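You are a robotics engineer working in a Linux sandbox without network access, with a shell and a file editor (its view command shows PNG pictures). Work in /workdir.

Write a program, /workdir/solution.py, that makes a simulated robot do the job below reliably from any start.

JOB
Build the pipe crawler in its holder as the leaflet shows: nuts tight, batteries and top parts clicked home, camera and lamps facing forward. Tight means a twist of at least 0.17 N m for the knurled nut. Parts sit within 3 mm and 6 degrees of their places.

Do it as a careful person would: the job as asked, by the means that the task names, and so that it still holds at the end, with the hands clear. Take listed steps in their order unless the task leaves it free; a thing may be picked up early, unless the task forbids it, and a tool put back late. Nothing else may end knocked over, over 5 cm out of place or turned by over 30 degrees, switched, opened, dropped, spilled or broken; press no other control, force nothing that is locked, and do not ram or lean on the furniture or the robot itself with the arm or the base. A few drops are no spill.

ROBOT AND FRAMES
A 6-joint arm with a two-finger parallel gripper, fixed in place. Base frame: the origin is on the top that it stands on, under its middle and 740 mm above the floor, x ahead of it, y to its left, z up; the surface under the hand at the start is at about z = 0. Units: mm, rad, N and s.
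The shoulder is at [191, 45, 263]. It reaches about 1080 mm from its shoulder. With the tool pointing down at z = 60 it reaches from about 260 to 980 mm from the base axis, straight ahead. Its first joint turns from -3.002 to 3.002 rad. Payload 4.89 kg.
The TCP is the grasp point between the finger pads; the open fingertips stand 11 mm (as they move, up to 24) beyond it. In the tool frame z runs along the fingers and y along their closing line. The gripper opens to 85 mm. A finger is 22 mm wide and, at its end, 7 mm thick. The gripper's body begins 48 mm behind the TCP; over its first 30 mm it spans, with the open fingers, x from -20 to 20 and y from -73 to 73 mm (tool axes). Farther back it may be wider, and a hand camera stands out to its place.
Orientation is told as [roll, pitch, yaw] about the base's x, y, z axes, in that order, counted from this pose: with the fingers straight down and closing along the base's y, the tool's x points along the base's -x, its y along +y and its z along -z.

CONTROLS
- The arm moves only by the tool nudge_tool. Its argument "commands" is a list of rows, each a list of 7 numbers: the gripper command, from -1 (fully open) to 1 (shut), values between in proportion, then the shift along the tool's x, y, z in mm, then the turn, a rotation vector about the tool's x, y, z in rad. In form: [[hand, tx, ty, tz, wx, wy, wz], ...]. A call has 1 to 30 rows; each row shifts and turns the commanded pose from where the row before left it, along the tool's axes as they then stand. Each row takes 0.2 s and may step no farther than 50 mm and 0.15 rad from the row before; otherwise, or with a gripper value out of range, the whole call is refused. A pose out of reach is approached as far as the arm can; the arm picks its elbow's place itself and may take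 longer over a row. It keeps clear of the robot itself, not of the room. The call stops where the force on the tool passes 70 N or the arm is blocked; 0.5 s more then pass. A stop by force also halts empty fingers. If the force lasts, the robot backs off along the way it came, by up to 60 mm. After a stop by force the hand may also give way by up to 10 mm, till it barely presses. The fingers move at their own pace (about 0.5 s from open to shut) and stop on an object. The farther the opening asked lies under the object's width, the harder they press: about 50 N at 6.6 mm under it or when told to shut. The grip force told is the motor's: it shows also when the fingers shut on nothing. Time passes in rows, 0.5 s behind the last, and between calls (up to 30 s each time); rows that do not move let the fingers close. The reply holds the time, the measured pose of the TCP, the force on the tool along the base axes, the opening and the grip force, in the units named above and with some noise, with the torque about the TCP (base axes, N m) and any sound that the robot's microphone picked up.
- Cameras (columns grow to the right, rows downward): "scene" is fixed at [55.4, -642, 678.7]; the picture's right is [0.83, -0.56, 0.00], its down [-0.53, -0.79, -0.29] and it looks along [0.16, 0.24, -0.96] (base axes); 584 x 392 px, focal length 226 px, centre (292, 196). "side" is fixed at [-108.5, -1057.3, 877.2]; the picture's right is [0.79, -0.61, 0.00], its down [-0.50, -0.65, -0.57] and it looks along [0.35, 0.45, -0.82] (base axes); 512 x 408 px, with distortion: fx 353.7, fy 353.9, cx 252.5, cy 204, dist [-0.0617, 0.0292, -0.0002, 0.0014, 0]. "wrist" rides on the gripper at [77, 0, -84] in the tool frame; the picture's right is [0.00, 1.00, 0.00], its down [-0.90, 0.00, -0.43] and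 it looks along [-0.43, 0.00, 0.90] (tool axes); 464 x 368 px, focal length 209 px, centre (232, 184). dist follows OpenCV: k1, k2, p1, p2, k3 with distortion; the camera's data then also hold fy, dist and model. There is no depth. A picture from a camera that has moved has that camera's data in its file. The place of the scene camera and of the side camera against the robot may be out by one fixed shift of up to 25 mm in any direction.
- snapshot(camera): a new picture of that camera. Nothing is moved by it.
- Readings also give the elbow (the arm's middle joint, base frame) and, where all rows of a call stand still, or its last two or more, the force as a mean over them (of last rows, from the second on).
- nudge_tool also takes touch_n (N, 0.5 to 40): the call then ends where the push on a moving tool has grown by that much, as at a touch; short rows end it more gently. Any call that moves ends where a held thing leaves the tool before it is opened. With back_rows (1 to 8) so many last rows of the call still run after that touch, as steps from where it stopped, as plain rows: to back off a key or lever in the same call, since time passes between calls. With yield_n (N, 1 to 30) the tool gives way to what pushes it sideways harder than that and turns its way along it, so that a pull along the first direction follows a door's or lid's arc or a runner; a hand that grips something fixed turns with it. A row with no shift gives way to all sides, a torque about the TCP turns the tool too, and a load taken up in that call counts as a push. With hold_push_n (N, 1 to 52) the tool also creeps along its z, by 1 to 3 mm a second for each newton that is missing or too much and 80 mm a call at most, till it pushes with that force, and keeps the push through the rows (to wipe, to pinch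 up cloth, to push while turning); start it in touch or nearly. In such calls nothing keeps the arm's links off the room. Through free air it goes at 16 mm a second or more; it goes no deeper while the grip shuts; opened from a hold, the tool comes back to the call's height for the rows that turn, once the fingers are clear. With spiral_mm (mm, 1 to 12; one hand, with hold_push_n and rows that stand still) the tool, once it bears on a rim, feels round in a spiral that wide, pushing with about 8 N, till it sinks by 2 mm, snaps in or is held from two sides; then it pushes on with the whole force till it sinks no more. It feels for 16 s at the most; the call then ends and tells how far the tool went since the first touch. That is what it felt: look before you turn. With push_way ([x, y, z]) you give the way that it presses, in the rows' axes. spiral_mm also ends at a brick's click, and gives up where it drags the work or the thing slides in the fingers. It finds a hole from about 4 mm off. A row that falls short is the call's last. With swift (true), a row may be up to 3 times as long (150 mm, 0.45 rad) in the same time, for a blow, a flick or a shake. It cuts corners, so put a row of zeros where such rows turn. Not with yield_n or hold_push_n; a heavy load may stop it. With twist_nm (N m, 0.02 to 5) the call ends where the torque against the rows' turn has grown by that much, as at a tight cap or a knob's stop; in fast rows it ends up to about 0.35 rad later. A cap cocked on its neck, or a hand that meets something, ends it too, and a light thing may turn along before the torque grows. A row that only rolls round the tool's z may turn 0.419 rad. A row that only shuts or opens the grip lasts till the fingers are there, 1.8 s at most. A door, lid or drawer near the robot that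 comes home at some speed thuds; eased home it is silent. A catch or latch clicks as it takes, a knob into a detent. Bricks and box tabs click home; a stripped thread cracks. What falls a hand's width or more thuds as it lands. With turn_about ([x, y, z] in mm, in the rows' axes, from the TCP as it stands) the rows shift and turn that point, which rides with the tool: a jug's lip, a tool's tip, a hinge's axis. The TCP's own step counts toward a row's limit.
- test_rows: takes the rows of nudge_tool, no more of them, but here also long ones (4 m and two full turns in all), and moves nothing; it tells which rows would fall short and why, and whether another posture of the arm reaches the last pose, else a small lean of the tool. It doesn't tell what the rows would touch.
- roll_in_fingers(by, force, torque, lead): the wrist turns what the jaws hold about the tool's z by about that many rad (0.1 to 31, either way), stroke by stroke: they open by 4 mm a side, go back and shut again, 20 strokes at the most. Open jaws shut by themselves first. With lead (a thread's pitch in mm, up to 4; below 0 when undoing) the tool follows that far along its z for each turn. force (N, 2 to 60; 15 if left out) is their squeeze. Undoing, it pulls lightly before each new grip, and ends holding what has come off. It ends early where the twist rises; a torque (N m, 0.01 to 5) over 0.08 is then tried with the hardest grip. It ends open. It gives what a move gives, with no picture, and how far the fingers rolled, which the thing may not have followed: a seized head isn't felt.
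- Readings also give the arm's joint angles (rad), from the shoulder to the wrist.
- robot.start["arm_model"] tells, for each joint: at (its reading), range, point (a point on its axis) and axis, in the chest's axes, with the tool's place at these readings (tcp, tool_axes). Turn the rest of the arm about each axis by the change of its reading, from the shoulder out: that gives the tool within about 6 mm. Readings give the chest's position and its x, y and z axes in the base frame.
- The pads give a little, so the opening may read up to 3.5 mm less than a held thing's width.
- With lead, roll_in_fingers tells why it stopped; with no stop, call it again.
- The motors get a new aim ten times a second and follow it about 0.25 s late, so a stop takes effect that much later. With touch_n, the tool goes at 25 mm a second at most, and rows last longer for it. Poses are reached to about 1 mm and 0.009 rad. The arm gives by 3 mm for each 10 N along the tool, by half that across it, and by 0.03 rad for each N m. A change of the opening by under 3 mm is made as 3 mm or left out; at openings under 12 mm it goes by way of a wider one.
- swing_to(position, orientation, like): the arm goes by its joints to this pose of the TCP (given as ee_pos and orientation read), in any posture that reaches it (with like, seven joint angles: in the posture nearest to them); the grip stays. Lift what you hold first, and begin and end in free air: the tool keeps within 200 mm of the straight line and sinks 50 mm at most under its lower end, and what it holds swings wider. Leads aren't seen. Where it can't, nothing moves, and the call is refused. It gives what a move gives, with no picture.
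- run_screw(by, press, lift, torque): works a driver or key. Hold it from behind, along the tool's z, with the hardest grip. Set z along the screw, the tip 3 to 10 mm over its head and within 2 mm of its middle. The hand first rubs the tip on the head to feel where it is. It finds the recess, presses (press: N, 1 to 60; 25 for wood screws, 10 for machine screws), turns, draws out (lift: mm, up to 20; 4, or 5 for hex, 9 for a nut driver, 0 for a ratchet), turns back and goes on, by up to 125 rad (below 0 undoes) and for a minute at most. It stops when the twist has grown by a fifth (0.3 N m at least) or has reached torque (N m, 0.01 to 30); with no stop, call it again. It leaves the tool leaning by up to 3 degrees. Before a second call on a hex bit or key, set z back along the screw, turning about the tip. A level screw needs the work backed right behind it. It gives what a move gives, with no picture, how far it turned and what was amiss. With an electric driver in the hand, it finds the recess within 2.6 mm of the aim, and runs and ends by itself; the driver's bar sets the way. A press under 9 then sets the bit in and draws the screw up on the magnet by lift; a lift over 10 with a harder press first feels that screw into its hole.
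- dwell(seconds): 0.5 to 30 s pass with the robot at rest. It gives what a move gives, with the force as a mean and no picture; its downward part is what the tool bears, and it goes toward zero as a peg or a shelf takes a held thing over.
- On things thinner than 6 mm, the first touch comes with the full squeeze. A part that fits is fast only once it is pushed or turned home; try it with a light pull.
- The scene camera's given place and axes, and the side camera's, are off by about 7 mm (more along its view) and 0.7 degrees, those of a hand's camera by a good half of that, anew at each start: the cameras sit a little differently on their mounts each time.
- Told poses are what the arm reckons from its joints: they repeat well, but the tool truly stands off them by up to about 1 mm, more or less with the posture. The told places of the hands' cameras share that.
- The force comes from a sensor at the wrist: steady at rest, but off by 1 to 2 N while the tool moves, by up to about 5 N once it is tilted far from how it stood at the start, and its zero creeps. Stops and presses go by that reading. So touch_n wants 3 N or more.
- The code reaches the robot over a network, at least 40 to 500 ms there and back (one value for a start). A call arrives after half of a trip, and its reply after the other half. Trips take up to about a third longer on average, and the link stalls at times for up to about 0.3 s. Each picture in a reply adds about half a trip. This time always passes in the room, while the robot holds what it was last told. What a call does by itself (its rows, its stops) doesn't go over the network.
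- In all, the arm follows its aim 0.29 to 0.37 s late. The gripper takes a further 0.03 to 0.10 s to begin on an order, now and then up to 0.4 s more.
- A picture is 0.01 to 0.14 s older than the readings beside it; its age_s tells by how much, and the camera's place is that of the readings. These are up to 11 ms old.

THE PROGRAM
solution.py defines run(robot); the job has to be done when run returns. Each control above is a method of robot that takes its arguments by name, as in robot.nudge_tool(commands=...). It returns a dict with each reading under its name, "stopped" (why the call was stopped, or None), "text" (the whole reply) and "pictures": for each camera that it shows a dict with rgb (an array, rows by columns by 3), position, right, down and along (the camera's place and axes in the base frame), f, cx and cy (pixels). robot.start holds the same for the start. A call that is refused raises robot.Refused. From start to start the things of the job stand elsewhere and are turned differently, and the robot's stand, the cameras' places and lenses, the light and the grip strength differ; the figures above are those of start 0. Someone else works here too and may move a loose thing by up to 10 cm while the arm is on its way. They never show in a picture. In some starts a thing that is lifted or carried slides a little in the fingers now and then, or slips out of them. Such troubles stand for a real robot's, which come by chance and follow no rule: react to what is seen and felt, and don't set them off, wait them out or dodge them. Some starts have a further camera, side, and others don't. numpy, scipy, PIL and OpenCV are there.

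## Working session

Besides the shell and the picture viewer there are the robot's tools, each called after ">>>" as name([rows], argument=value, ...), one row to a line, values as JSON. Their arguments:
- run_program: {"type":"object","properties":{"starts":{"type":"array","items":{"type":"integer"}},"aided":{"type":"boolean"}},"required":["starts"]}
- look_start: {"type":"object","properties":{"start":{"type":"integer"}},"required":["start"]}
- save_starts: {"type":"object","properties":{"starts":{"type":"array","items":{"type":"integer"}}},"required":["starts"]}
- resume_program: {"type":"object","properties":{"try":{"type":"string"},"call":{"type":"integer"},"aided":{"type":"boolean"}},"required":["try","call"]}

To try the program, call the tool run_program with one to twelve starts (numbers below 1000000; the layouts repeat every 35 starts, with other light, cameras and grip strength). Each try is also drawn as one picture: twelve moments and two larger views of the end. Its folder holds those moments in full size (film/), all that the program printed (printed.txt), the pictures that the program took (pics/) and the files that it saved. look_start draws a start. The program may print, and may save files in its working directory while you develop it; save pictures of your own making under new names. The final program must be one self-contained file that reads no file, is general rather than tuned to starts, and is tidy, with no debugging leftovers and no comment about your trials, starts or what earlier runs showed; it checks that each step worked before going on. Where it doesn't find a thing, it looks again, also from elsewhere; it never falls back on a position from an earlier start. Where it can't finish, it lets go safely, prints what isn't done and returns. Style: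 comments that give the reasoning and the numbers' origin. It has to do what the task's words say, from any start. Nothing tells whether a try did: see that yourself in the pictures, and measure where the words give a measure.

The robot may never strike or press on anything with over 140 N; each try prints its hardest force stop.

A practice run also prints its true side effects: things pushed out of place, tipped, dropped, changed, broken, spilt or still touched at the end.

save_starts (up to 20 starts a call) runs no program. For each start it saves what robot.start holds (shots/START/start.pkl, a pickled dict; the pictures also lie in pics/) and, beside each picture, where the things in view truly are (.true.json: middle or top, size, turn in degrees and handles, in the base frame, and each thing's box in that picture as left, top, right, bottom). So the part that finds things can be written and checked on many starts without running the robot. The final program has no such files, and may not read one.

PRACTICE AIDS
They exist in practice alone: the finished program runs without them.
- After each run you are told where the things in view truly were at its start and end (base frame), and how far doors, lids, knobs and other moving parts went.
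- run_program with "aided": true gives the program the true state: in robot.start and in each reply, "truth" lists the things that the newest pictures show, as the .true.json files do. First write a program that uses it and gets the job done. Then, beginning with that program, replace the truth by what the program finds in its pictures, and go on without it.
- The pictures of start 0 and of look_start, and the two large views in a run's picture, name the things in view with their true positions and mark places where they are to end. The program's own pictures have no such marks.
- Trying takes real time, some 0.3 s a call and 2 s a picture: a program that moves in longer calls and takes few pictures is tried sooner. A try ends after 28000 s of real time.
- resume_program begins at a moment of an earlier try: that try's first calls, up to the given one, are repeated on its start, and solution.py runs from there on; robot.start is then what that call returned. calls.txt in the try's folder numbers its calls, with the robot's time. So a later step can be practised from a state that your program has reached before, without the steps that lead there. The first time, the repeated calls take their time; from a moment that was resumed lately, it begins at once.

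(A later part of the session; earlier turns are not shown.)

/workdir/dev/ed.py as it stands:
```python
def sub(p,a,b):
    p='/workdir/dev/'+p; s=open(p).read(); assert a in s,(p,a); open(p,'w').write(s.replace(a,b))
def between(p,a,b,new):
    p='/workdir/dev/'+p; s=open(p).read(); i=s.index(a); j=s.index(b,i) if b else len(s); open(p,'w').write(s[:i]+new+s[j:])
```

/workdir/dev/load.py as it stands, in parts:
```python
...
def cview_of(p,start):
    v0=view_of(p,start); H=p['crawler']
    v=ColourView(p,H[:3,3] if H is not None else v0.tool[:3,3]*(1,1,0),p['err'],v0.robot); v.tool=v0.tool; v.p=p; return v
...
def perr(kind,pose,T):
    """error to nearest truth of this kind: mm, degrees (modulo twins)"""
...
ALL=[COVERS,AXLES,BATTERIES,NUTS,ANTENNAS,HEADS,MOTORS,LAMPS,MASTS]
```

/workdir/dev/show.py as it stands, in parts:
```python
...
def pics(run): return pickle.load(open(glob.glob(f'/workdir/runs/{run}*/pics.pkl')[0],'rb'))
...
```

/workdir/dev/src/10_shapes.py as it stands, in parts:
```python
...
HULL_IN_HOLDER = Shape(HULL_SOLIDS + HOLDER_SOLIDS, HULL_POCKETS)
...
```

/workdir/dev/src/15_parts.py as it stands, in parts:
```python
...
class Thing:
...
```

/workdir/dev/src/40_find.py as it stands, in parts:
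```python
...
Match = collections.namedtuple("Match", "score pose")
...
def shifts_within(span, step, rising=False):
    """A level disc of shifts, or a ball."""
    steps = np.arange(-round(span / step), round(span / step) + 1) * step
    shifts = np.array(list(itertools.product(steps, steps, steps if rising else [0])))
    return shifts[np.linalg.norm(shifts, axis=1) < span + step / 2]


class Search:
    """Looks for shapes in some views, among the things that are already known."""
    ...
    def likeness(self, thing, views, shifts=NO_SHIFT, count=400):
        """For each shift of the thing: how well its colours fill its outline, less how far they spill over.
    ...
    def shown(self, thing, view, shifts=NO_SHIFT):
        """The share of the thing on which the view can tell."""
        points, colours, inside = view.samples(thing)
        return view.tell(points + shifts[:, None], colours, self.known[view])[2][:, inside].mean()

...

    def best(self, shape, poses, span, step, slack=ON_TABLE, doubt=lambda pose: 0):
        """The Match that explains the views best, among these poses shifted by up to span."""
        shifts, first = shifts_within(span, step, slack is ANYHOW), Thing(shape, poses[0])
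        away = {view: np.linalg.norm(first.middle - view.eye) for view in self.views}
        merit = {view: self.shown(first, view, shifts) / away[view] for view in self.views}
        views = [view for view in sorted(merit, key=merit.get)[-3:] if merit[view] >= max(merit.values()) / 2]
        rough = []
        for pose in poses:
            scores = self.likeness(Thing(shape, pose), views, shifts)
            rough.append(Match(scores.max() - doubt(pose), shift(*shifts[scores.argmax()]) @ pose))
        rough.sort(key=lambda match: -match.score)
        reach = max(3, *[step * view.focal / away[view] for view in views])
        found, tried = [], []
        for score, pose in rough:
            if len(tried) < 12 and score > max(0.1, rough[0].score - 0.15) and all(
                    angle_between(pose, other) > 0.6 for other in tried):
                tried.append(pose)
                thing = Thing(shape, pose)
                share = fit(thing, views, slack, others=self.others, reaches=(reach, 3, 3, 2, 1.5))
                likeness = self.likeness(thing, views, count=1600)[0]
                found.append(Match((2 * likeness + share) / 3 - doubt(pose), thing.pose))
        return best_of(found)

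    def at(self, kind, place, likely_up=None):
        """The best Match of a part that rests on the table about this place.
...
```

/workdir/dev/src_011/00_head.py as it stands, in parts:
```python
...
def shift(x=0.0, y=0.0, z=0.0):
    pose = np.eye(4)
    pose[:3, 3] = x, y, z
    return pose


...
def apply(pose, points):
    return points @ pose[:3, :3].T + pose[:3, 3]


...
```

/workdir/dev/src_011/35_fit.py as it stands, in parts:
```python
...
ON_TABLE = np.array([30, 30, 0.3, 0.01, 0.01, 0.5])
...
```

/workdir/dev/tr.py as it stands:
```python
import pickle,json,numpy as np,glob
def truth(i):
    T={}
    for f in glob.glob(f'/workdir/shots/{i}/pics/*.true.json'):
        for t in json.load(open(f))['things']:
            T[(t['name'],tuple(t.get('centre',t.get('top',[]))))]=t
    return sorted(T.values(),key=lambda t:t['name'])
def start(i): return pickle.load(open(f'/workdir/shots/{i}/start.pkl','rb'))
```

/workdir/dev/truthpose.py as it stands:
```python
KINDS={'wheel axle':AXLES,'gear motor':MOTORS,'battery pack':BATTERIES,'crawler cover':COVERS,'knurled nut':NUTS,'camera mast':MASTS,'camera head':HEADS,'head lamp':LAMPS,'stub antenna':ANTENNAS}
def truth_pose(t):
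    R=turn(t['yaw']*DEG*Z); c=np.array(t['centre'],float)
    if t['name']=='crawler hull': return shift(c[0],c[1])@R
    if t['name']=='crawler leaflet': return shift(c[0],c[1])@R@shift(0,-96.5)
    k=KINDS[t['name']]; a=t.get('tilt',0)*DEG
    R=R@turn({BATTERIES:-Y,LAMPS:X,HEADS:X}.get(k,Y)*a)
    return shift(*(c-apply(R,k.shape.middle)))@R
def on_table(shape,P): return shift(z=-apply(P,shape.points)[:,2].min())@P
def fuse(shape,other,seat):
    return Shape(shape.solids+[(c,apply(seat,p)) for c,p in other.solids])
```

View /tmp/v.png

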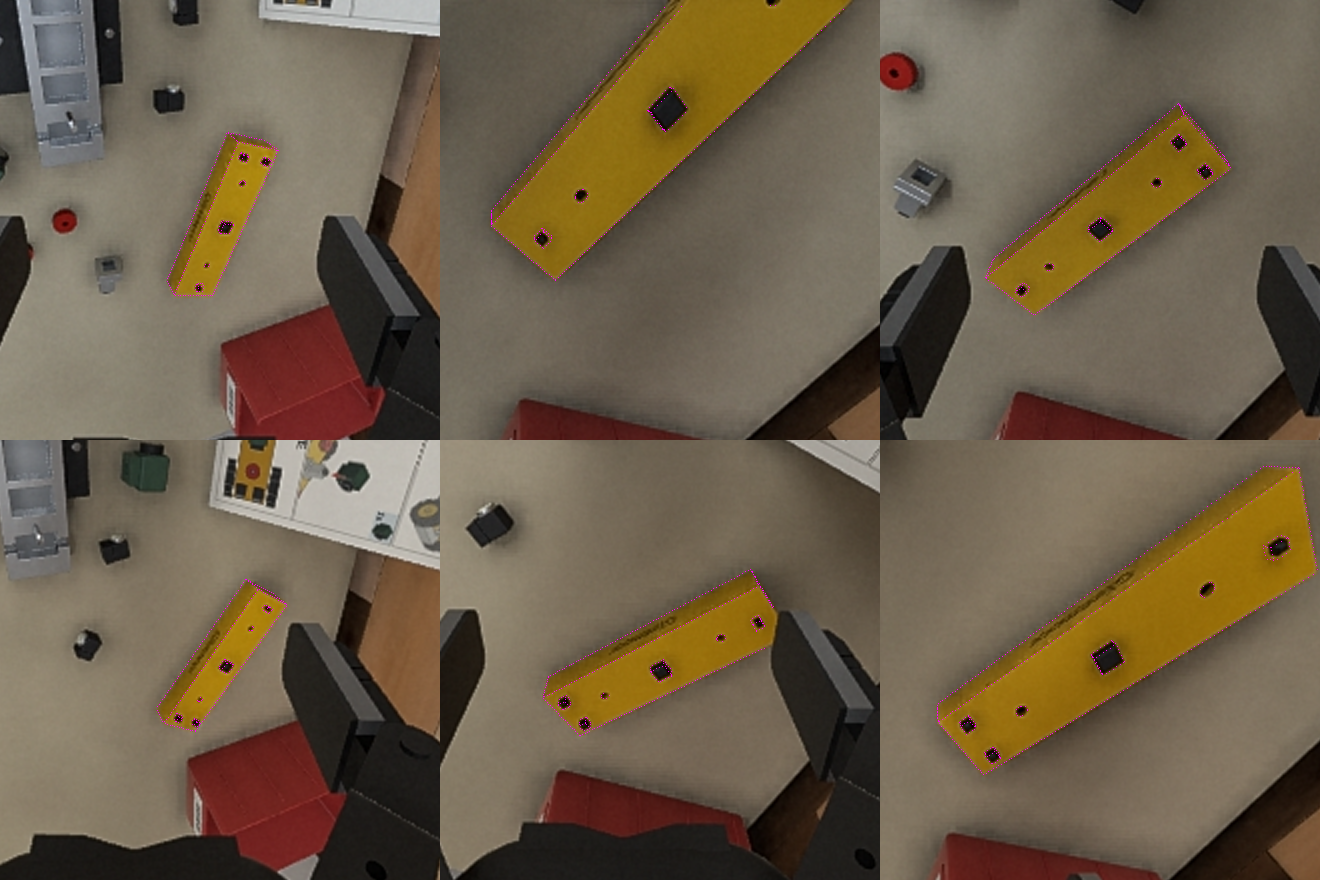

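```bash
cd /workdir/dev; python3 - <<'E'
from ed import *
F='src/40_find.py'
between(F,'    def best(self','        found, tried','''    def best(self, shape, poses, span, step, slack=ON_TABLE, doubt=lambda pose: 0):
        """The Match that explains the views best, among these poses shifted by up to span."""
        coarse, fine = [shifts_within(*sizes, slack is ANYHOW) for sizes in ((span, step), (0.7 * step, step / 3))]
        first = Thing(shape, poses[0])
        away = {view: np.linalg.norm(first.middle - view.eye) for view in self.views}
        merit = {view: self.shown(first, view, coarse) / away[view] for view in self.views}
        views = [view for view in sorted(merit, key=merit.get)[-3:] if merit[view] >= max(merit.values()) / 2]
        for shifts in (coarse, fine):
            scores = [self.likeness(Thing(shape, pose), views, shifts) - doubt(pose) for pose in poses]
            rough = sorted((Match(row.max(), shift(*shifts[row.argmax()]) @ pose) for row, pose in zip(scores, poses)),
                           key=lambda match: -match.score)
            poses = [match.pose for match in rough[:50]]
        reach = max(3, *[step / 2 * view.focal / away[view] for view in views])
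''')
sub(F,"reaches=(reach, 3, 3, 2, 1.5)","reaches=np.geomspace(reach, 1.5, 5)")
E
cat > tloc.py <<'E'
from load import *
# every truth part fully visible in close views: recognise with no prior on the resting face
st={}
for run in sys.argv[1:]:
    D=pics(run)
    for p in D['pics']:
        if p['cam']!='wrist' or not p['name'].startswith('locate'): continue
        kind=[k for k in ALL if k.name==p['name'][7:]][0]; v=cview_of(p,D['start']); T=p['truth']
        ts=[t for t in T if KINDS.get(t['name']) is kind and t['foot_top_z'][0]<3]
        if not ts: continue
        aim=apply(v.tool,85*Z); t=min(ts,key=lambda t:np.linalg.norm(t['centre']-aim))
        others=[Thing(HULL_IN_HOLDER,p['crawler'])]+[Thing(KINDS[x['name']].shape,truth_pose(x)) for x in T if x is not t and x['name'] in KINDS]
        t0=time.time(); m=Search([v],others).at(kind,np.array(t['centre'])+(4,-3,0))
        e=perr(kind,m.pose,[t]) if m.pose is not None else (99,99)
        st.setdefault(kind.name,[]).append(f"{m.score:.2f}"+(f"[{run[-2:]}#{p['n']} {e[0]:.0f} {e[1]:.0f}]" if e[0]>2.5 or e[1]>4 else ''))
for k,v in st.items(): print(k.ljust(13),*v)
E
(OMP_NUM_THREADS=1 python3 tloc.py 011_start0 009 > /tmp/a.txt 2>&1 &  OMP_NUM_THREADS=1 python3 tloc.py 011_start4 010 > /tmp/b.txt 2>&1; wait); cat /tmp/a.txt /tmp/b.txt; (OMP_NUM_THREADS=1 python3 tparts.py 011_start0 > /tmp/a.txt 2>&1 &  OMP_NUM_THREADS=1 python3 tparts.py 011_start4 > /tmp/b.txt 2>&1; wait); cat /tmp/a.txt /tmp/b.txt | sed 's/np.float64//g'
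```

```text
camera head   0.79 0.72 0.56[t0#266 1 4] 0.76 0.74 0.82
wheel axle    0.77 0.75 0.72 0.68 0.71
gear motor    0.74 0.67
battery pack  0.76 0.81 0.72 0.78 0.78 0.79 0.66 0.76 0.72 0.77 0.66[09#113 3 2] 0.58[09#115 2 90]
cover         0.82
knurled nut   0.79 0.80
camera mast   0.42[t0#221 3 1] 0.68 0.48
antenna       0.78 0.76 0.80
head lamp     0.69 0.73 0.77 0.72
wheel axle    0.70 0.74 0.78 0.77 0.76
gear motor    0.69 0.74
battery pack  0.77 0.73 0.77 0.83 0.69 0.60 0.79 0.78 0.72 0.78 0.80
cover         0.81 0.81 0.82
knurled nut   0.80 0.81 0.79 0.79
camera mast   0.60 0.64 0.71 0.58 0.54 0.55 0.58 0.55 0.56 0.57 0.61 0.58
camera head   0.78 0.80 0.74 0.79
antenna       0.78 0.81
head lamp     0.65 0.77 0.77 0.76
011_start0 leaflet [(0.68), (0.34)] [0.37 2.96] 2.1s
 bin [((0.64), array([596., 285.]))] [(array([551., 311.,  62.]), [150.0, 235.0, 125.0])]
[443, 24, 250, 49, 140, 443, 250, 443, 140]
  cover         7.9s | 0.86 1 0
  wheel axle    3.1s | 0.74 2 1 | 0.76 1 0
  battery pack  2.3s | 0.83 1 0 | 0.75 1 1
  knurled nut   3.0s | 0.83 1 0 | 0.81 1 0 | 0.37 508 0 | 0.15 474 0 | 0.23 367 0
  antenna       0.7s | 0.76 1 0
  camera head   2.0s | 0.79 1 0
  gear motor    4.9s | 0.76 2 1 | 0.39 608 1 | 0.27 294 93 | 0.29 392 93 | 0.32 141 92
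  head lamp     7.8s | 0.80 1 1 | 0.77 1 0 | 0.48 105 180 | 0.34 329 175 | 0.57 394 98
  camera mast   2.3s | 0.65 1 0 | 0.36 621 77 | 0.26 458 158 | 0.33 273 5 | 0.30 722 132
011_start4 leaflet [(0.71), (0.35)] [1.3  3.28] 2.1s
 bin [((0.67), array([556., 316.]))] [(array([549., 310.,  62.]), [150.0, 235.0, 125.0])]
[443, 24, 250, 49, 140, 443, 250, 443, 140]
  cover         4.0s | 0.87 2 0
  wheel axle    2.6s | 0.13 571 48 | 0.69 1 1
  battery pack  2.6s | 0.74 1 1 | 0.70 1 0
  knurled nut   2.9s | 0.86 2 0 | 0.83 2 0 | 0.23 718 90 | 0.13 685 90 | 0.24 612 90
  antenna       0.7s | 0.80 2 0
  camera head   2.1s | 0.78 1 0
  gear motor    5.0s | 0.40 699 7 | 0.78 1 0 | 0.26 479 44 | 0.28 356 103 | 0.36 274 101
  head lamp     9.8s | 0.78 1 1 | 0.79 2 0 | 0.50 179 86 | 0.55 444 116 | 0.36 367 165
  camera mast   1.9s | 0.63 2 0 | 0.30 699 9 | 0.36 899 137 | 0.34 881 56 | 0.25 220 9
```

```bash
cd /workdir; wc -l dev/src/*; cat dev/build.sh
```

```text
   89 dev/src/00_head.py
  139 dev/src/10_shapes.py
  114 dev/src/15_parts.py
  121 dev/src/30_arm.py
  143 dev/src/35_fit.py
  222 dev/src/40_find.py
  275 dev/src/50_plan.py
   81 dev/src/55_hand.py
  223 dev/src/60_job.py
 1407 total
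#!/bin/bash
# build.sh final | dev | stub
cd /workdir/dev
case $1 in
 final) cat src/*.py > ../solution.py;;
 dev) cat src/*.py spy.py > ../solution.py;;
 stub) cat src/*.py truthpose.py stub.py spy.py > ../solution.py;;
esac
python3 -c "exec(open('/workdir/solution.py').read())" && wc -l ../solution.py
```

```bash
cd /workdir/dev/src; cat 00_head* 10_shapes* 15_parts*
```

```text
"""Builds the pipe crawler in its holder, in the order of the leaflet.

Every thing is known by a small solid model. Fitting that model to the hand camera's pictures
gives its pose; the same models serve as obstacles for planning. A part that lies on its side,
or out of comfortable reach, is first stood on a free spot. It is then taken from straight above,
measured once more in the fingers, felt into its place and checked there.

Units are mm, rad and N. A pose is a 4 x 4 matrix, in the base frame unless said otherwise.
"""
import collections
import functools
import itertools

import cv2
import numpy as np
from scipy.spatial import ConvexHull
from scipy.spatial.distance import cdist
from scipy.spatial.transform import Rotation

DEG = np.pi / 180
X, Y, Z = np.eye(3)


class Setback(Exception):
    """A step did not work; looking again and planning anew may still get it done."""


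# ---------------------------------------------------------------------------------------- poses

def shift(x=0.0, y=0.0, z=0.0):
    pose = np.eye(4)
    pose[:3, 3] = x, y, z
    return pose


def turn(vector):
    pose = np.eye(4)
    pose[:3, :3] = cv2.Rodrigues(np.asarray(vector, float))[0]
    return pose


def frame(y_axis, z_axis, origin):
    """The pose with this z axis, and a y axis as near to the given one as can be."""
    z_axis = unit(z_axis)
    y_axis = unit(y_axis - z_axis * (y_axis @ z_axis))
    pose = shift(*origin)
    pose[:3, :3] = np.c_[np.cross(y_axis, z_axis), y_axis, z_axis]
    return pose


def inverse(pose):
    return np.linalg.inv(pose)


def apply(pose, points):
    return points @ pose[:3, :3].T + pose[:3, 3]


def unit(vectors):
    return vectors / (np.linalg.norm(vectors, axis=-1, keepdims=True) + 1e-12)


def turn_vector(pose):
    return Rotation.from_matrix(pose[:3, :3]).as_rotvec()


def angle_between(a, b):
    return np.arccos(np.clip(((a[:3, :3] * b[:3, :3]).sum() - 1) / 2, -1, 1))


def distance(a, b):
    return np.linalg.norm(a[:3, 3] - b[:3, 3])


def blend(a, b, share):
    """The pose that lies this share of the straight way from a to b."""
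    pose = a @ turn(share * turn_vector(inverse(a) @ b))
    pose[:3, 3] += share * (b[:3, 3] - a[:3, 3])
    return pose


def wrap(angle):
    return (angle + np.pi) % (2 * np.pi) - np.pi


def ramp(value, zero, one):
    return np.clip((value - zero) / (one - zero), 0, 1)


# --------------------------------------------------------------------------------------- shapes

BLACK, METAL, YELLOW, ORANGE, RED, GREEN, BLUE, PRINT, PAPER, BENCH = range(10)


def box(x, y, z, rounding=0.0):
    """Corner points of a box. A span is (from, to), or one number for that much to each side."""
    spans = np.array([(-s, s) if np.isscalar(s) else s for s in (x, y, z)], float)
    signs = np.array(list(itertools.product((-1, 1), repeat=3)))
    half = (spans[:, 1] - spans[:, 0])[None] / 2
    if rounding:
        arcs = [v for v in itertools.product(range(3), repeat=3) if sum(v) == 2]
        half = half - rounding + rounding * unit(np.array(arcs, float))
    return spans.mean(1) + (signs[:, None] * half).reshape(-1, 3)


def rod(axis, span, radius, at=(0, 0), end_radius=None, sides=16):
    """Corner points of a cylinder or cone along the x, y or z axis (0, 1 or 2)."""
    angles = np.arange(sides) * 2 * np.pi / sides
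    circle = np.c_[np.cos(angles), np.sin(angles)]
    return np.vstack([np.insert(circle * r + at, axis, level, axis=1)
                      for level, r in zip(span, (radius, end_radius or radius))])


class Shape:
    """A union of convex solids, each given as (colour, corner points).

    Marks (holes, pockets, print) are solids that stand 0.2 mm proud of the face that bears them:
    so they show their outline and colour like any other solid. They are no obstacles.
    """

    def __init__(self, solids, marks=()):
        self.solids, self.marks = list(solids), list(marks)
        self.colours = np.array([colour for colour, _ in [*solids, *marks]])
        planes, edges, bulk = [], [], np.zeros(BENCH)
        for colour, points in [*solids, *marks]:
            hull = ConvexHull(points)
            bulk[colour] += hull.volume * (len(planes) < len(solids))
            planes.append(np.unique(hull.equations.round(4), axis=0))
            normals = hull.equations[:, :3]
            for face, corner in np.ndindex(hull.neighbors.shape):
                other = hull.neighbors[face, corner]
                if face < other and normals[face] @ normals[other] < 0.9999:
                    ends = points[np.delete(hull.simplices[face], corner)]
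                    edges.append([*ends, normals[face], normals[other]])
        self.planes = np.vstack(planes).astype(np.float32)
        self.first_plane = np.cumsum([0] + [len(p) for p in planes[:-1]])
        self.edges = np.array(edges)
        self.points = np.vstack([points for _, points in solids])
        self.low, self.high = self.points.min(0), self.points.max(0)
        self.middle = (self.low + self.high) / 2
        self.main_colours = [colour for colour in set(self.colours) if bulk[colour] > bulk.max() / 5]
        self.radius = np.linalg.norm(self.points - self.middle, axis=1).max()

    def joined(self, other, pose):
        """This shape with another one fixed to it in this pose."""
        return Shape(*[own + [(colour, apply(pose, points)) for colour, points in added]
                       for own, added in ((self.solids, other.solids), (self.marks, other.marks))])

    def hit(self, eye, rays):
        """For each ray from the eye: how many ray lengths to the first solid, and its colour."""
        room = -(self.planes[:, :3] @ eye + self.planes[:, 3]).astype(np.float32)[:, None]
        rate = self.planes[:, :3] @ rays.T.astype(np.float32) + np.float32(1e-9)
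        crossing = room / rate
        enter = np.maximum.reduceat(np.where(rate < 0, crossing, 0), self.first_plane)
        leave = np.minimum.reduceat(np.where(rate > 0, crossing, np.inf), self.first_plane)
        enter[enter >= leave] = np.inf
        depth = enter.min(0)
        return depth, np.where(np.isfinite(depth), self.colours[enter.argmin(0)], -1)

    def outline(self, eye, spacing):
        """Points on the contours and creases that the eye sees, and the edges' directions there."""
        start, end, left, right = self.edges.transpose(1, 0, 2)
        seen_left, seen_right = ((eye - start) * left).sum(1) > 0, ((eye - start) * right).sum(1) > 0
        crease = (left * right).sum(1) < 0.55
        shown = (seen_left ^ seen_right) | (seen_left & crease)
        start, way = start[shown], (end - start)[shown]
        lengths = np.linalg.norm(way, axis=1)
        ends = np.cumsum(lengths)
        along = np.arange(spacing / 2, lengths.sum(), spacing)
        edge = np.searchsorted(ends, along)
        points = start[edge] + way[edge] * (1 - (ends[edge] - along) / lengths[edge])[:, None]
        free = self.hit(eye, points - eye)[0] > 1 - 0.15 / np.linalg.norm(points - eye, axis=1)
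        return points[free], unit(way[edge][free])

    def clearance(self, points):
        """A lower bound of each point's distance from the shape; below 0 inside it."""
        heights = self.planes[:, :3] @ points.T + self.planes[:, 3:]
        return np.maximum.reduceat(heights, self.first_plane)[:len(self.solids)].min(0)


# The kit's dimensions, by photogrammetry with the hand camera. Each part's frame is as it sits
# in the crawler: x forward, z up, the origin in the middle of its foot (an axle's: on its axis).
BOTH = (-1, 1)
AXLE_X, STUD_X, BATTERY_X = 79, 60, 37
AXLE_Z, POCKET_FLOOR, HULL_TOP, COVER_TOP, STUD_TOP, MAST_TOP = 38, 27, 44, 72, 82, 112
LAMP_X, LAMP_Y, ANTENNA_X = 94, 16, -93
PEG = 7

# The hull's and the holder's origin is on the table.
HULL_SOLIDS = [(METAL, box(110, 29, (22, HULL_TOP))),
               *[(METAL, rod(2, (HULL_TOP, STUD_TOP), 2.9, (s * STUD_X, 0), sides=10)) for s in BOTH]]
HULL_POCKETS = [(METAL, box((x - half, x + half), y, (40, HULL_TOP + 0.2))) for x, half, y in [
    (0, 17.8, 18.8), *[(s * BATTERY_X, 12.8, 18.8) for s in BOTH],
    *[(s * AXLE_X, half, y) for s in BOTH
      for half, y in ((11.8, 18.8), (4.8, (-28.8, -18.8)), (4.8, (18.8, 28.8)))]]]
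HOLDER_SOLIDS = [(BLACK, box(50, 60, (0, 3))), (BLACK, box(115, 17, (0, 30)))]
HULL = Shape(HULL_SOLIDS, HULL_POCKETS)
HULL_IN_HOLDER = Shape(HULL_SOLIDS + HOLDER_SOLIDS, HULL_POCKETS)
AXLE = Shape([*[(BLACK, rod(1, (32 * s, 48 * s), 33, sides=24)) for s in BOTH],
              (METAL, rod(1, (-33, 33), 4, sides=10)), (YELLOW, rod(1, (-5.9, 5.9), 8.8))],
             [(YELLOW, rod(1, (31.6 * s, 48.4 * s), 18.8)) for s in BOTH])
MOTOR = Shape([(BLACK, box(16.8, 17.9, (0, 24))), (METAL, rod(0, (-17, 17), 12, (0, 25)))])
BATTERY = Shape([(BLUE, box(12, 17.9, (0.3, 36.9)))],
                [(PRINT, box(12.2, 11.5, (27.5, 33))), (PRINT, box(12.2, 9.5, (18.5, 24)))])
COVER = Shape([(YELLOW, box(109.8, 29, (0, 27.8))), (BLACK, box(6.8, 6.8, (27.8, 34.8))),
               *[(BLACK, box(3.8, 3.8, (27.8, 34.8)) + (x, y, 0))
                 for x, y in ((ANTENNA_X, 0), (LAMP_X, LAMP_Y), (LAMP_X, -LAMP_Y))]],
              [(BLACK, rod(2, (20, 28), 3.8, (s * STUD_X, 0), sides=12)) for s in BOTH])
NUT = Shape([(RED, rod(2, (5.2, 15.2), 12.7, sides=24)), (METAL, rod(2, (0, 5.2), 7, sides=10))],
            [(BLACK, rod(2, (-0.2, 15.4), 3.2, sides=12))])
MAST = Shape([(METAL, box(13.8, 13.8, (0, 13.8))), (METAL, box(8.6, 8.6, (13.8, 39.8))),
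              (BLACK, box(4.8, 4.8, (39.8, 47.3)))], [(BLACK, box(7.4, 7.4, (-0.2, 5)))])
HEAD = Shape([(GREEN, box(14, 14, (0, 9.1))), (GREEN, box((-20, 16), 16, (9.1, 40), 3.3)),
              (BLACK, rod(0, (16, 24.8), 11.9, (0, 25)))], [(BLACK, box(5.5, 5.5, (-0.2, 5)))])
LAMP = Shape([(BLACK, box(10, 10, (0, 9))), (BLACK, box(10, 10, (7, 27.7), 1.5)),
              (METAL, rod(0, (10, 14), 7.4, (0, 18.5)))], [(BLACK, box(4.5, 4.5, (-0.2, 5)))])
ANTENNA = Shape([(ORANGE, box(10.9, 10.9, (0, 9))), (ORANGE, rod(2, (9, 14), 10.7)),
                 (ORANGE, rod(2, (14, 18), 10.7, end_radius=6)),
                 (ORANGE, rod(2, (17, 55.5), 5.9, end_radius=4.9, sides=12))],
                [(BLACK, box(4.5, 4.5, (-0.2, 5)))])
# What is only kept clear of. The leaflet leans back by 27 degrees; its origin is on its lower edge.
LEAFLET = Shape([(PAPER, apply(turn(-27 * DEG * X), box(210, (0, 2), (0, 297))))])
WALL = Shape([(METAL, box(2000, (190, 900), (0, 2000)))])
BIN = Shape([(RED, box(75, 118, (0, 125)))])
STAND = Shape([(BLACK, box((-130, 152), (-212, 145), (0, 100))),
               (BLACK, rod(2, (100, 330), 78, (60, 0))), (BLACK, rod(2, (100, 1200), 36, (-90, -160)))])


# ---------------------------------------------------------------------------------------- parts

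class Thing:
    def __init__(self, shape, pose=None):
        self.shape, self.pose = shape, pose

    @property
    def middle(self):
        return apply(self.pose, self.shape.middle)

    def clearance(self, points):
        return self.shape.clearance(apply(inverse(self.pose), points))

    def hit(self, eye, rays):
        return self.shape.hit(apply(inverse(self.pose), eye), rays @ self.pose[:3, :3])


class Kind:
    """A kind of part.

    folds: in how many turns about its z axis it looks and works the same.
    ups:   its directions that can point up when it rests on the table, the usual one first.
    grips: (closing line, middle, width) for each pair of faces by which it can be moved about.
    hold:  (closing line, fingertips' place, width) for fitting it from above.
    entry: how far above its seat it starts to engage.
    joint: what keeps it there: "weight", "click" or "thread".
    rolls: whether it is round about its y axis.
    """

    def __init__(self, name, shape, folds, ups, grips, hold, entry, joint, rolls=False):
        self.name, self.shape, self.entry, self.joint = name, shape, entry, joint
        self.twins = [turn(2 * np.pi * k / folds * Z) for k in range(folds)]
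        self.alike = [twin @ turn(k * 15 * DEG * Y) for twin in self.twins for k in range(24 if rolls else 1)]
        self.ups = unit(np.array(ups, float))
        self.grips, self.hold = grips, hold

    def yaws(self, up):
        """Turns about the vertical that a search has to try; they shift its far ends by 7 mm at most."""
        span = 2 * np.pi / (len(self.twins) if abs(up[2]) > 0.99 else 1)
        return np.linspace(0, span, int(np.ceil(span / min(20 * DEG, 14 / self.shape.radius))), endpoint=False)

    def plainest(self, pose):
        """Of the poses that look the same, the one that is nearest to a way of resting."""
        return max((pose @ same for same in self.alike), key=lambda same: (self.ups @ same[2, :3]).max() + same[2, 2] / 99)

    def settled(self, pose):
        """The direction that comes out on top if the part is put down as it is."""
        return self.ups[np.argmax(self.ups @ pose[2, :3])]

    def attitudes(self):
        """Turns some 25 degrees apart that cover all the ways in which the part can look."""
        chosen, alike = np.eye(4)[None], np.array(self.alike)
        for vector in Rotation.random(4000, random_state=0).as_rotvec():
            traces = np.einsum("aij,bij->ab", chosen[:, :3, :3], (turn(vector) @ alike)[:, :3, :3])
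            if traces.max() < 1 + 2 * np.cos(25 * DEG):
                chosen = np.vstack([chosen, [turn(vector)]])
        return chosen

    def resting(self, up):
        """Its pose on the table with this direction up and its middle over the origin."""
        pose = inverse(frame(X if abs(up[1]) > 0.7 else Y, up, np.zeros(3)))
        x, y, _ = apply(pose, self.shape.middle)
        return shift(-x, -y, -(self.shape.points @ up).min()) @ pose


class Part(Thing):
    """A loose part; its pose is None while its whereabouts are unknown."""

    def __init__(self, kind, pose=None):
        super().__init__(kind.shape, pose)
        self.kind = kind


AXLES = Kind("wheel axle", AXLE, 2, [Z, Y],
             [(Y, (0, 40, 19), 16), (Y, (0, -40, 19), 16), (X, (0, 0, 0), 17.6), (Z, (0, 40, 0), 66)],
             (Y, (0, 40, 9), 16), 16, "weight", rolls=True)
MOTORS = Kind("gear motor", MOTOR, 2, [Z, X, Y],
              [(X, (0, 0, 22), 34), (Y, (0, 0, 15), 35.8)], (X, (0, 0, 19), 34), 17, "weight")
BATTERIES = Kind("battery pack", BATTERY, 2, [X, Z, Y, -Z],
                 [(Y, (0, 0, 22), 35.8), (X, (0, 0, 22), 24), (Z, (0, 0, 18.6), 36.6)],
                 (Y, (0, 0, 20), 35.8), 17, "click")
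COVERS = Kind("cover", COVER, 1, [Z, -Z, Y, -Y],
              [*[(Y, (x, 0, 17), 58) for x in (0, -40, 40, -75, 75)], (X, (0, 0, 31), 13.6)],
              (Y, (0, 0, 8), 58), 38, "weight")
NUTS = Kind("knurled nut", NUT, 12, [Z, -Z, X],
            [(turn(k * 30 * DEG * Z)[:3, 1], (0, 0, 10), 25.4) for k in range(6)],
            (Y, (0, 0, 4), 25.4), STUD_TOP - COVER_TOP, "thread")
MASTS = Kind("camera mast", MAST, 4, [(-1, 0, -0.197), Z],
             [*[(c, (0, 0, z), w) for z, w in ((9, 27.6), (32, 17.2)) for c in (Y, X)], (Z, (0, 0, 23.6), 47.3)],
             (Y, (0, 0, 15), 17.2), PEG, "click")
HEADS = Kind("camera head", HEAD, 1, [Y, -Y, Z, -Z, X],
             [(X, (2.4, 0, 25), 44.8), (Y, (-2, 0, 25), 32), (Z, (0, 0, 20), 40)],
             (Y, (0, 0, 13), 32), 7.5, "click")
LAMPS = Kind("head lamp", LAMP, 1, [Y, -Y, Z, -Z, X, -X],
             [(X, (2, 0, 18.5), 24), (Y, (0, 0, 16), 20), (Z, (0, 0, 13.8), 27.7)],
             (X, (2, 0, 13), 24), PEG, "click")
ANTENNAS = Kind("antenna", ANTENNA, 4, [(-1, 0, -0.135), Z],
                [*[(c, (0, 0, z), w) for z, w in ((7, 21.8), (36, 11.2)) for c in (Y, X)], (Z, (0, 0, 27.7), 55.5)],
                (Y, (0, 0, 3), 21.8), PEG, "click")

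# The leaflet's steps, each with the part's seat in the hull's frame.
STEPS = [*[(AXLES, shift(s * AXLE_X, 0, AXLE_Z)) for s in BOTH],
         (MOTORS, shift(0, 0, POCKET_FLOOR)),
         *[(BATTERIES, shift(s * BATTERY_X, 0, POCKET_FLOOR)) for s in BOTH],
         (COVERS, shift(0, 0, HULL_TOP)),
         *[(NUTS, shift(s * STUD_X, 0, COVER_TOP)) for s in BOTH],
         (MASTS, shift(0, 0, COVER_TOP)),
         (HEADS, shift(0, 0, MAST_TOP)),
         (ANTENNAS, shift(ANTENNA_X, 0, COVER_TOP)),
         *[(LAMPS, shift(LAMP_X, s * LAMP_Y, COVER_TOP)) for s in BOTH]]
FINISHED = functools.reduce(lambda shape, step: shape.joined(step[0].shape, step[1]), STEPS, HULL_IN_HOLDER)
```

```bash
cd /workdir/dev/src; cat 30_arm* 35_fit*
```

```text
# -------------------------------------------------------------------------------------- the arm

def fingertip(gap):
    """How far the fingertips stand beyond the TCP: they swing on 57.5 mm links, from 11 to 24."""
    return np.sqrt(57.5 ** 2 - (gap / 2 - 5.5) ** 2) - 33


def finger_solids(gap):
    """Pad, finger back, knuckle and the two links of each finger, as 8 corners in the tool frame."""
    y, z = gap / 2, fingertip(gap)

    def bar(half_x, y_from, z_from, y_to, z_to):
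        return np.array([(x, span[side], level) for x in (-half_x, half_x) for side in (0, 1)
                         for span, level in ((y_from, z_from), (y_to, z_to))])

    finger = [box(11, (y, y + 7), (z - 38, z)),
              bar(8, (y + 7, y + 15), z - 38, (y + 7, y + 12), z - 10),
              box(14, (y + 1, y + 16), (z - 52, z - 37)),
              bar(20, (6, 21), -78, (y + 1, y + 15), z - 39),
              bar(14, (30, 73), -78 + (85 - gap) / 4, (y + 10, y + 33), z - 45)]
    return [solid * (1, side, 1) for solid in finger for side in BOTH]


def lattice(corners, spacing):
    """Points all over the faces of a solid whose 8 corners come in the order of box()."""
    corners = corners.reshape(2, 2, 2, 3)
    counts = [int(np.linalg.norm(np.diff(corners, axis=k), axis=-1).max() / spacing) + 2
              for k in range(3)]
    weights = [np.linspace((1, 0), (0, 1), count) for count in counts]
    outer = np.ones(counts, bool)
    outer[1:-1, 1:-1, 1:-1] = False
    return np.einsum("ai,bj,ck,ijkn->abcn", *weights, corners)[outer]


def as_balls(points, radius=0.0):
    return np.c_[points, np.full(len(points), radius)]


def move_balls(pose, balls):
    return np.c_[apply(pose, balls[:, :3]), balls[:, 3]]


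@functools.lru_cache(maxsize=None)
def finger_balls(gap):
    return as_balls(np.vstack([lattice(solid, 9) for solid in finger_solids(gap)]))


# The gripper's body and the camera on its arm, in the tool frame, with some 5 mm to spare.
BODY_BALLS = np.vstack([as_balls(lattice(box(16, 30, (-75, -52)), 12), 4),
                        as_balls(lattice(box(8, 60, (-88, -78)), 12), 12),
                        as_balls(np.linspace((0, 0, -100), (0, 0, -260), 9), 46),
                        as_balls(lattice(box((66, 98), 14, (-112, -84)), 12), 12),
                        as_balls(np.linspace((80, 0, -115), (40, 0, -145), 4), 20)])


class Arm:
    """Closed-form kinematics, in the posture of the start: elbow up, wrist behind the tool."""

    def __init__(self, start):
        model = start["arm_model"]
        first, shoulder, _, elbow, wrist, bend, flange = np.array(model["point"])
        across, along_link = np.array(model["axis"])[[1, 5]]
        self.origin = first + start["chest position"]
        self.upper = np.linalg.norm(np.cross(elbow - shoulder, across))
        self.fore = np.linalg.norm(np.cross(wrist - elbow, across))
        self.offset = (flange - first) @ across
        self.link = (bend - flange) @ along_link
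        self.tool = (model["tcp"] - bend) @ model["axis"][6]

    def polar(self, point):
        x, y = point[:2] - self.origin[:2]
        return np.hypot(x, y), np.arctan2(y, x)

    def solve(self, pose):
        """The six joint angles for a tool pose, or None."""
        crossing = pose[:3, 3] - self.tool * pose[:3, 2]
        radius, bearing = self.polar(crossing)
        if radius < self.offset + 60:
            return None
        pan = bearing - np.arcsin(self.offset / radius)
        cos, sin = np.cos(pan), np.sin(pan)
        axes = np.array([[cos, sin, 0], [-sin, cos, 0], [0, 0, 1]]) @ pose[:3, :3]
        lean = np.arctan2(axes[0, 2], -axes[2, 2])
        link = np.array([np.cos(lean), 0, np.sin(lean)])
        out = np.sqrt(radius ** 2 - self.offset ** 2) - self.link * link[0]
        up = crossing[2] - self.origin[2] - self.link * link[2]
        bent = (out ** 2 + up ** 2 - self.upper ** 2 - self.fore ** 2) / (2 * self.upper * self.fore)
        elbow, bend = np.arccos(np.clip([bent, axes[1, 2]], -1, 1))
        lift = np.arctan2(out, up) - np.arctan2(self.fore * np.sin(elbow), self.upper + self.fore * bent)
        roll = np.arctan2(link @ axes[:, 1], -link @ axes[:, 0])
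        joints = np.array([pan, lift, elbow, lift + elbow + lean, bend, roll])
        # The joints' ranges, cut where the arm is stretched, folded onto itself or singular.
        low, high = (-2.9, -0.35, 0.07, -0.3, 0.3, -3.0), (2.9, 1.9, 2.72, 3.9, 2.75, 3.0)
        return joints if np.all(joints > low) and np.all(joints < high) else None

    def links(self, joints):
        """The elbow, the forearm's end, and the two wrist joints, turned back to the first joint's zero."""
        _, lift, elbow, wrist = joints[:4]
        lean = wrist - lift - elbow
        knee = self.upper * np.array([np.sin(lift), 0, np.cos(lift)])
        end = knee + self.fore * np.array([np.sin(lift + elbow), 0, np.cos(lift + elbow)])
        beside = end + self.offset * Y
        return knee, end, beside, beside + self.link * np.array([np.cos(lean), 0, np.sin(lean)])

    def pose(self, joints):
        pan, lift, elbow, wrist, bend, roll = joints
        return (shift(*self.origin) @ turn(pan * Z) @ shift(*self.links(joints)[3])
                @ turn((lift + elbow - wrist) * Y) @ turn((np.pi / 2 - bend) * X)
                @ turn(np.pi * Y) @ turn(roll * Z) @ shift(z=self.tool))

    def balls(self, joints):
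        """The upper arm and the forearm, and the wrist, as two sets of balls (x, y, z, radius)."""
        knee, end, beside, crossing = self.links(joints)
        side, turned = self.offset * Y, shift(*self.origin) @ turn(joints[0] * Z)
        shares = np.linspace(0, 1, 10)[:, None]
        rods = [move_balls(turned, as_balls(a + shares * (b - a), radius)) for a, b, radius in (
            (side, knee + side, 62), (knee, end, 48), (end - 20 * Y, beside, 48),
            (1.2 * beside - 0.2 * crossing, crossing, 48))]
        return np.vstack(rods[:2]), np.vstack(rods[2:])


# ------------------------------------------------------------------- fitting shapes to pictures

# How far a pose may be out before a fit: shifts along and turns about x, y and z.
ON_TABLE = np.array([30, 30, 0.3, 0.01, 0.01, 0.5])
ANYHOW = np.array([30, 30, 30, 0.5, 0.5, 0.5])
IN_FINGERS = np.array([3, 0.5, 3, 0.005, 0.1, 0.005])       # tool axes: only along the pads
MOUNTING = np.array([4, 4, 4, 0.008, 0.008, 0.008])         # as given for the hand camera


@functools.lru_cache(maxsize=None)
def gripper_shape(gap):
    """What the hand camera sees of the gripper, widened by 1.5 mm to take in its blurred rim."""
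    solids = [*finger_solids(gap), box(24, 36, (-90, -50))]
    return Shape([(BLACK, (solid[:, None] + box(1.5, 1.5, 1.5)).reshape(-1, 3)) for solid in solids])


def screw(pose, motion, axes):
    """The pose, shifted along and turned about the axes of a frame."""
    return axes @ shift(*motion[:3]) @ turn(motion[3:]) @ inverse(axes) @ pose


def camera_pose(picture):
    pose = shift(*picture["position"])
    pose[:3, :3] = np.c_[picture["right"], picture["down"], picture["along"]]
    return pose


class View:
    """A picture with its camera's pose, and the parts of the robot that may be in it."""

    def __init__(self, picture, error=np.eye(4), robot=()):
        self.told = camera_pose(picture)
        self.pose = self.told @ error
        self.robot = list(robot)
        self.rgb = picture["rgb"].astype(np.float32)
        self.size = np.array(self.rgb.shape[1::-1])
        # The given centre counts from the first pixel's corner, not from its middle.
        self.focal, self.centre = picture["f"], np.array([picture["cx"], picture["cy"]]) - 0.5

    @property
    def eye(self):
        return self.pose[:3, 3]

    def project(self, points):
        local = (points - self.eye) @ self.pose[:3, :3]
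        return local[..., :2] / np.maximum(local[..., 2:], 1) * self.focal + self.centre

    def rays(self, pixels):
        """Through each pixel, one step of depth long."""
        return np.c_[(pixels - self.centre) / self.focal, np.ones(len(pixels))] @ self.pose[:3, :3].T

    def depth(self, points):
        return (points - self.eye) @ self.pose[:3, 2]

    def frames(self, pixels):
        return np.all((pixels > 2) & (pixels < self.size - 3), axis=-1)

    def passes(self, rays, thing):
        """Which rays go through the ball round the thing."""
        ahead = thing.middle - self.eye
        return ahead @ ahead - np.maximum(unit(rays) @ ahead, 0) ** 2 < thing.shape.radius ** 2

    def nearest(self, pixels, things):
        """The depth at which each pixel meets the robot or one of the things."""
        rays, depth = self.rays(pixels), np.full(len(pixels), np.inf)
        for thing in [*self.robot, *things]:
            near = self.passes(rays, thing)
            if near.any():
                depth[near] = np.minimum(depth[near], thing.hit(self.eye, rays[near])[0])
        return depth

    def sees(self, points, things=()):
        pixels = self.project(points)
        return self.frames(pixels) & (self.depth(points) > 20) & (self.depth(points) < self.nearest(pixels, things))

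    @staticmethod
    def sample(image, pixels):
        """The image's values at an array of (column, row) pairs, with two leading axes."""
        return cv2.remap(image, pixels.astype(np.float32), None, cv2.INTER_LINEAR, borderMode=cv2.BORDER_REPLICATE)

    def edges(self, thing, reach, others):
        """Pairs points of the thing's outline with the picture's edges up to reach pixels away.

        Gives the points, the change of their pixel across the edge for each mm that they move,
        how many pixels they miss the edge by, and how sure that edge is (0 to 1).
        """
        mm_per_pixel = np.linalg.norm(thing.middle - self.eye) / self.focal
        points, ways = thing.shape.outline(apply(inverse(thing.pose), self.eye),
                                           max(2 * mm_per_pixel, thing.shape.radius / 30))
        points, ways = apply(thing.pose, points), ways @ thing.pose[:3, :3].T
        seen = self.sees(points, others)
        if not seen.any():
            return np.zeros((0, 3)), np.zeros((0, 3)), np.zeros(0), np.zeros(0)
        points, pixels = points[seen], self.project(points[seen])
        along = unit(self.project(points + 0.1 * ways[seen]) - pixels)
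        across = along[:, ::-1] * (1, -1)
        steps = np.arange(-reach - 1, reach + 1.01, 0.25)
        line = pixels[:, None] + steps[:, None] * across[:, None]
        profile = sum(self.sample(self.rgb, line + k * along[:, None]) for k in (-1, 0, 1)) / 3
        contrast = np.linalg.norm(profile[:, 6:] - profile[:, :-6], axis=2)
        before, here, after = contrast[:, :-2], contrast[:, 1:-1], contrast[:, 2:]
        # A strong edge wins, but only up to a point: a nearer one of fair contrast goes first.
        merit = np.sqrt(here) * (here >= after) * (here > before) * np.exp(-(steps[4:-4] / reach) ** 2)
        best = np.arange(len(points)), merit.argmax(1)
        misses = steps[4:-4][best[1]] + (before - after)[best] / 8 / np.minimum(
            (before - 2 * here + after)[best], -1e-3)
        slopes = np.c_[across * self.focal, -(across * (pixels - self.centre)).sum(1)] @ self.pose[:3, :3].T
        sureness = ramp(here[best], 6, 20) * (merit[best] > 0)
        return points, slopes / self.depth(points)[:, None], np.clip(misses, -reach, reach), sureness


def fit(thing, views, slack=ON_TABLE, axes=np.eye(4), others=(), reaches=(4, 2.5, 1.5, 1.5), mounting=None):
    """Moves the thing till its outline lies on the pictures' edges; gives the share that does.

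    With a mounting slack, the camera's place on the hand is corrected along with it.
    """
    axes = frame(axes[:3, 1], axes[:3, 2], thing.middle)
    prior = np.r_[slack, np.full(6, 1e-6) if mounting is None else mounting] ** -2.0
    moved, share = np.zeros(12), 0.0
    for reach in reaches:
        rows = []
        for view in views:
            points, slopes, misses, sureness = view.edges(thing, reach, others)
            rates = [np.c_[slopes @ at[:3, :3], np.cross(points - at[:3, 3], slopes) @ at[:3, :3]]
                     for at in (axes, view.pose)]
            # Neighbouring points err alike, by about half a pixel: a view counts as 40 points at most.
            rows.append(np.c_[rates[0], -rates[1], misses, sureness, 4 * sureness * 40 / max(len(points), 40)])
        rows = np.vstack(rows)
        if len(rows) < 8:
            return 0.0
        rates, (misses, sureness, weights), step = rows[:, :12], rows[:, 12:].T, np.zeros(12)
        for width in (reach, reach / 2, reach / 3):
            weighted = rates.T * weights / (1 + ((misses - rates @ step) / width) ** 2) ** 2
            step = np.linalg.solve(weighted @ rates + np.diag(prior), weighted @ misses - prior * moved)
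        moved += step
        thing.pose, axes = screw(thing.pose, step[:6], axes), shift(*axes[:3, :3] @ step[:3]) @ axes
        if mounting is not None:
            for view in views:
                view.pose = screw(view.pose, step[6:], view.pose)
        share = np.mean(sureness * np.exp(-(misses - rates @ step) ** 2))
    return share
```

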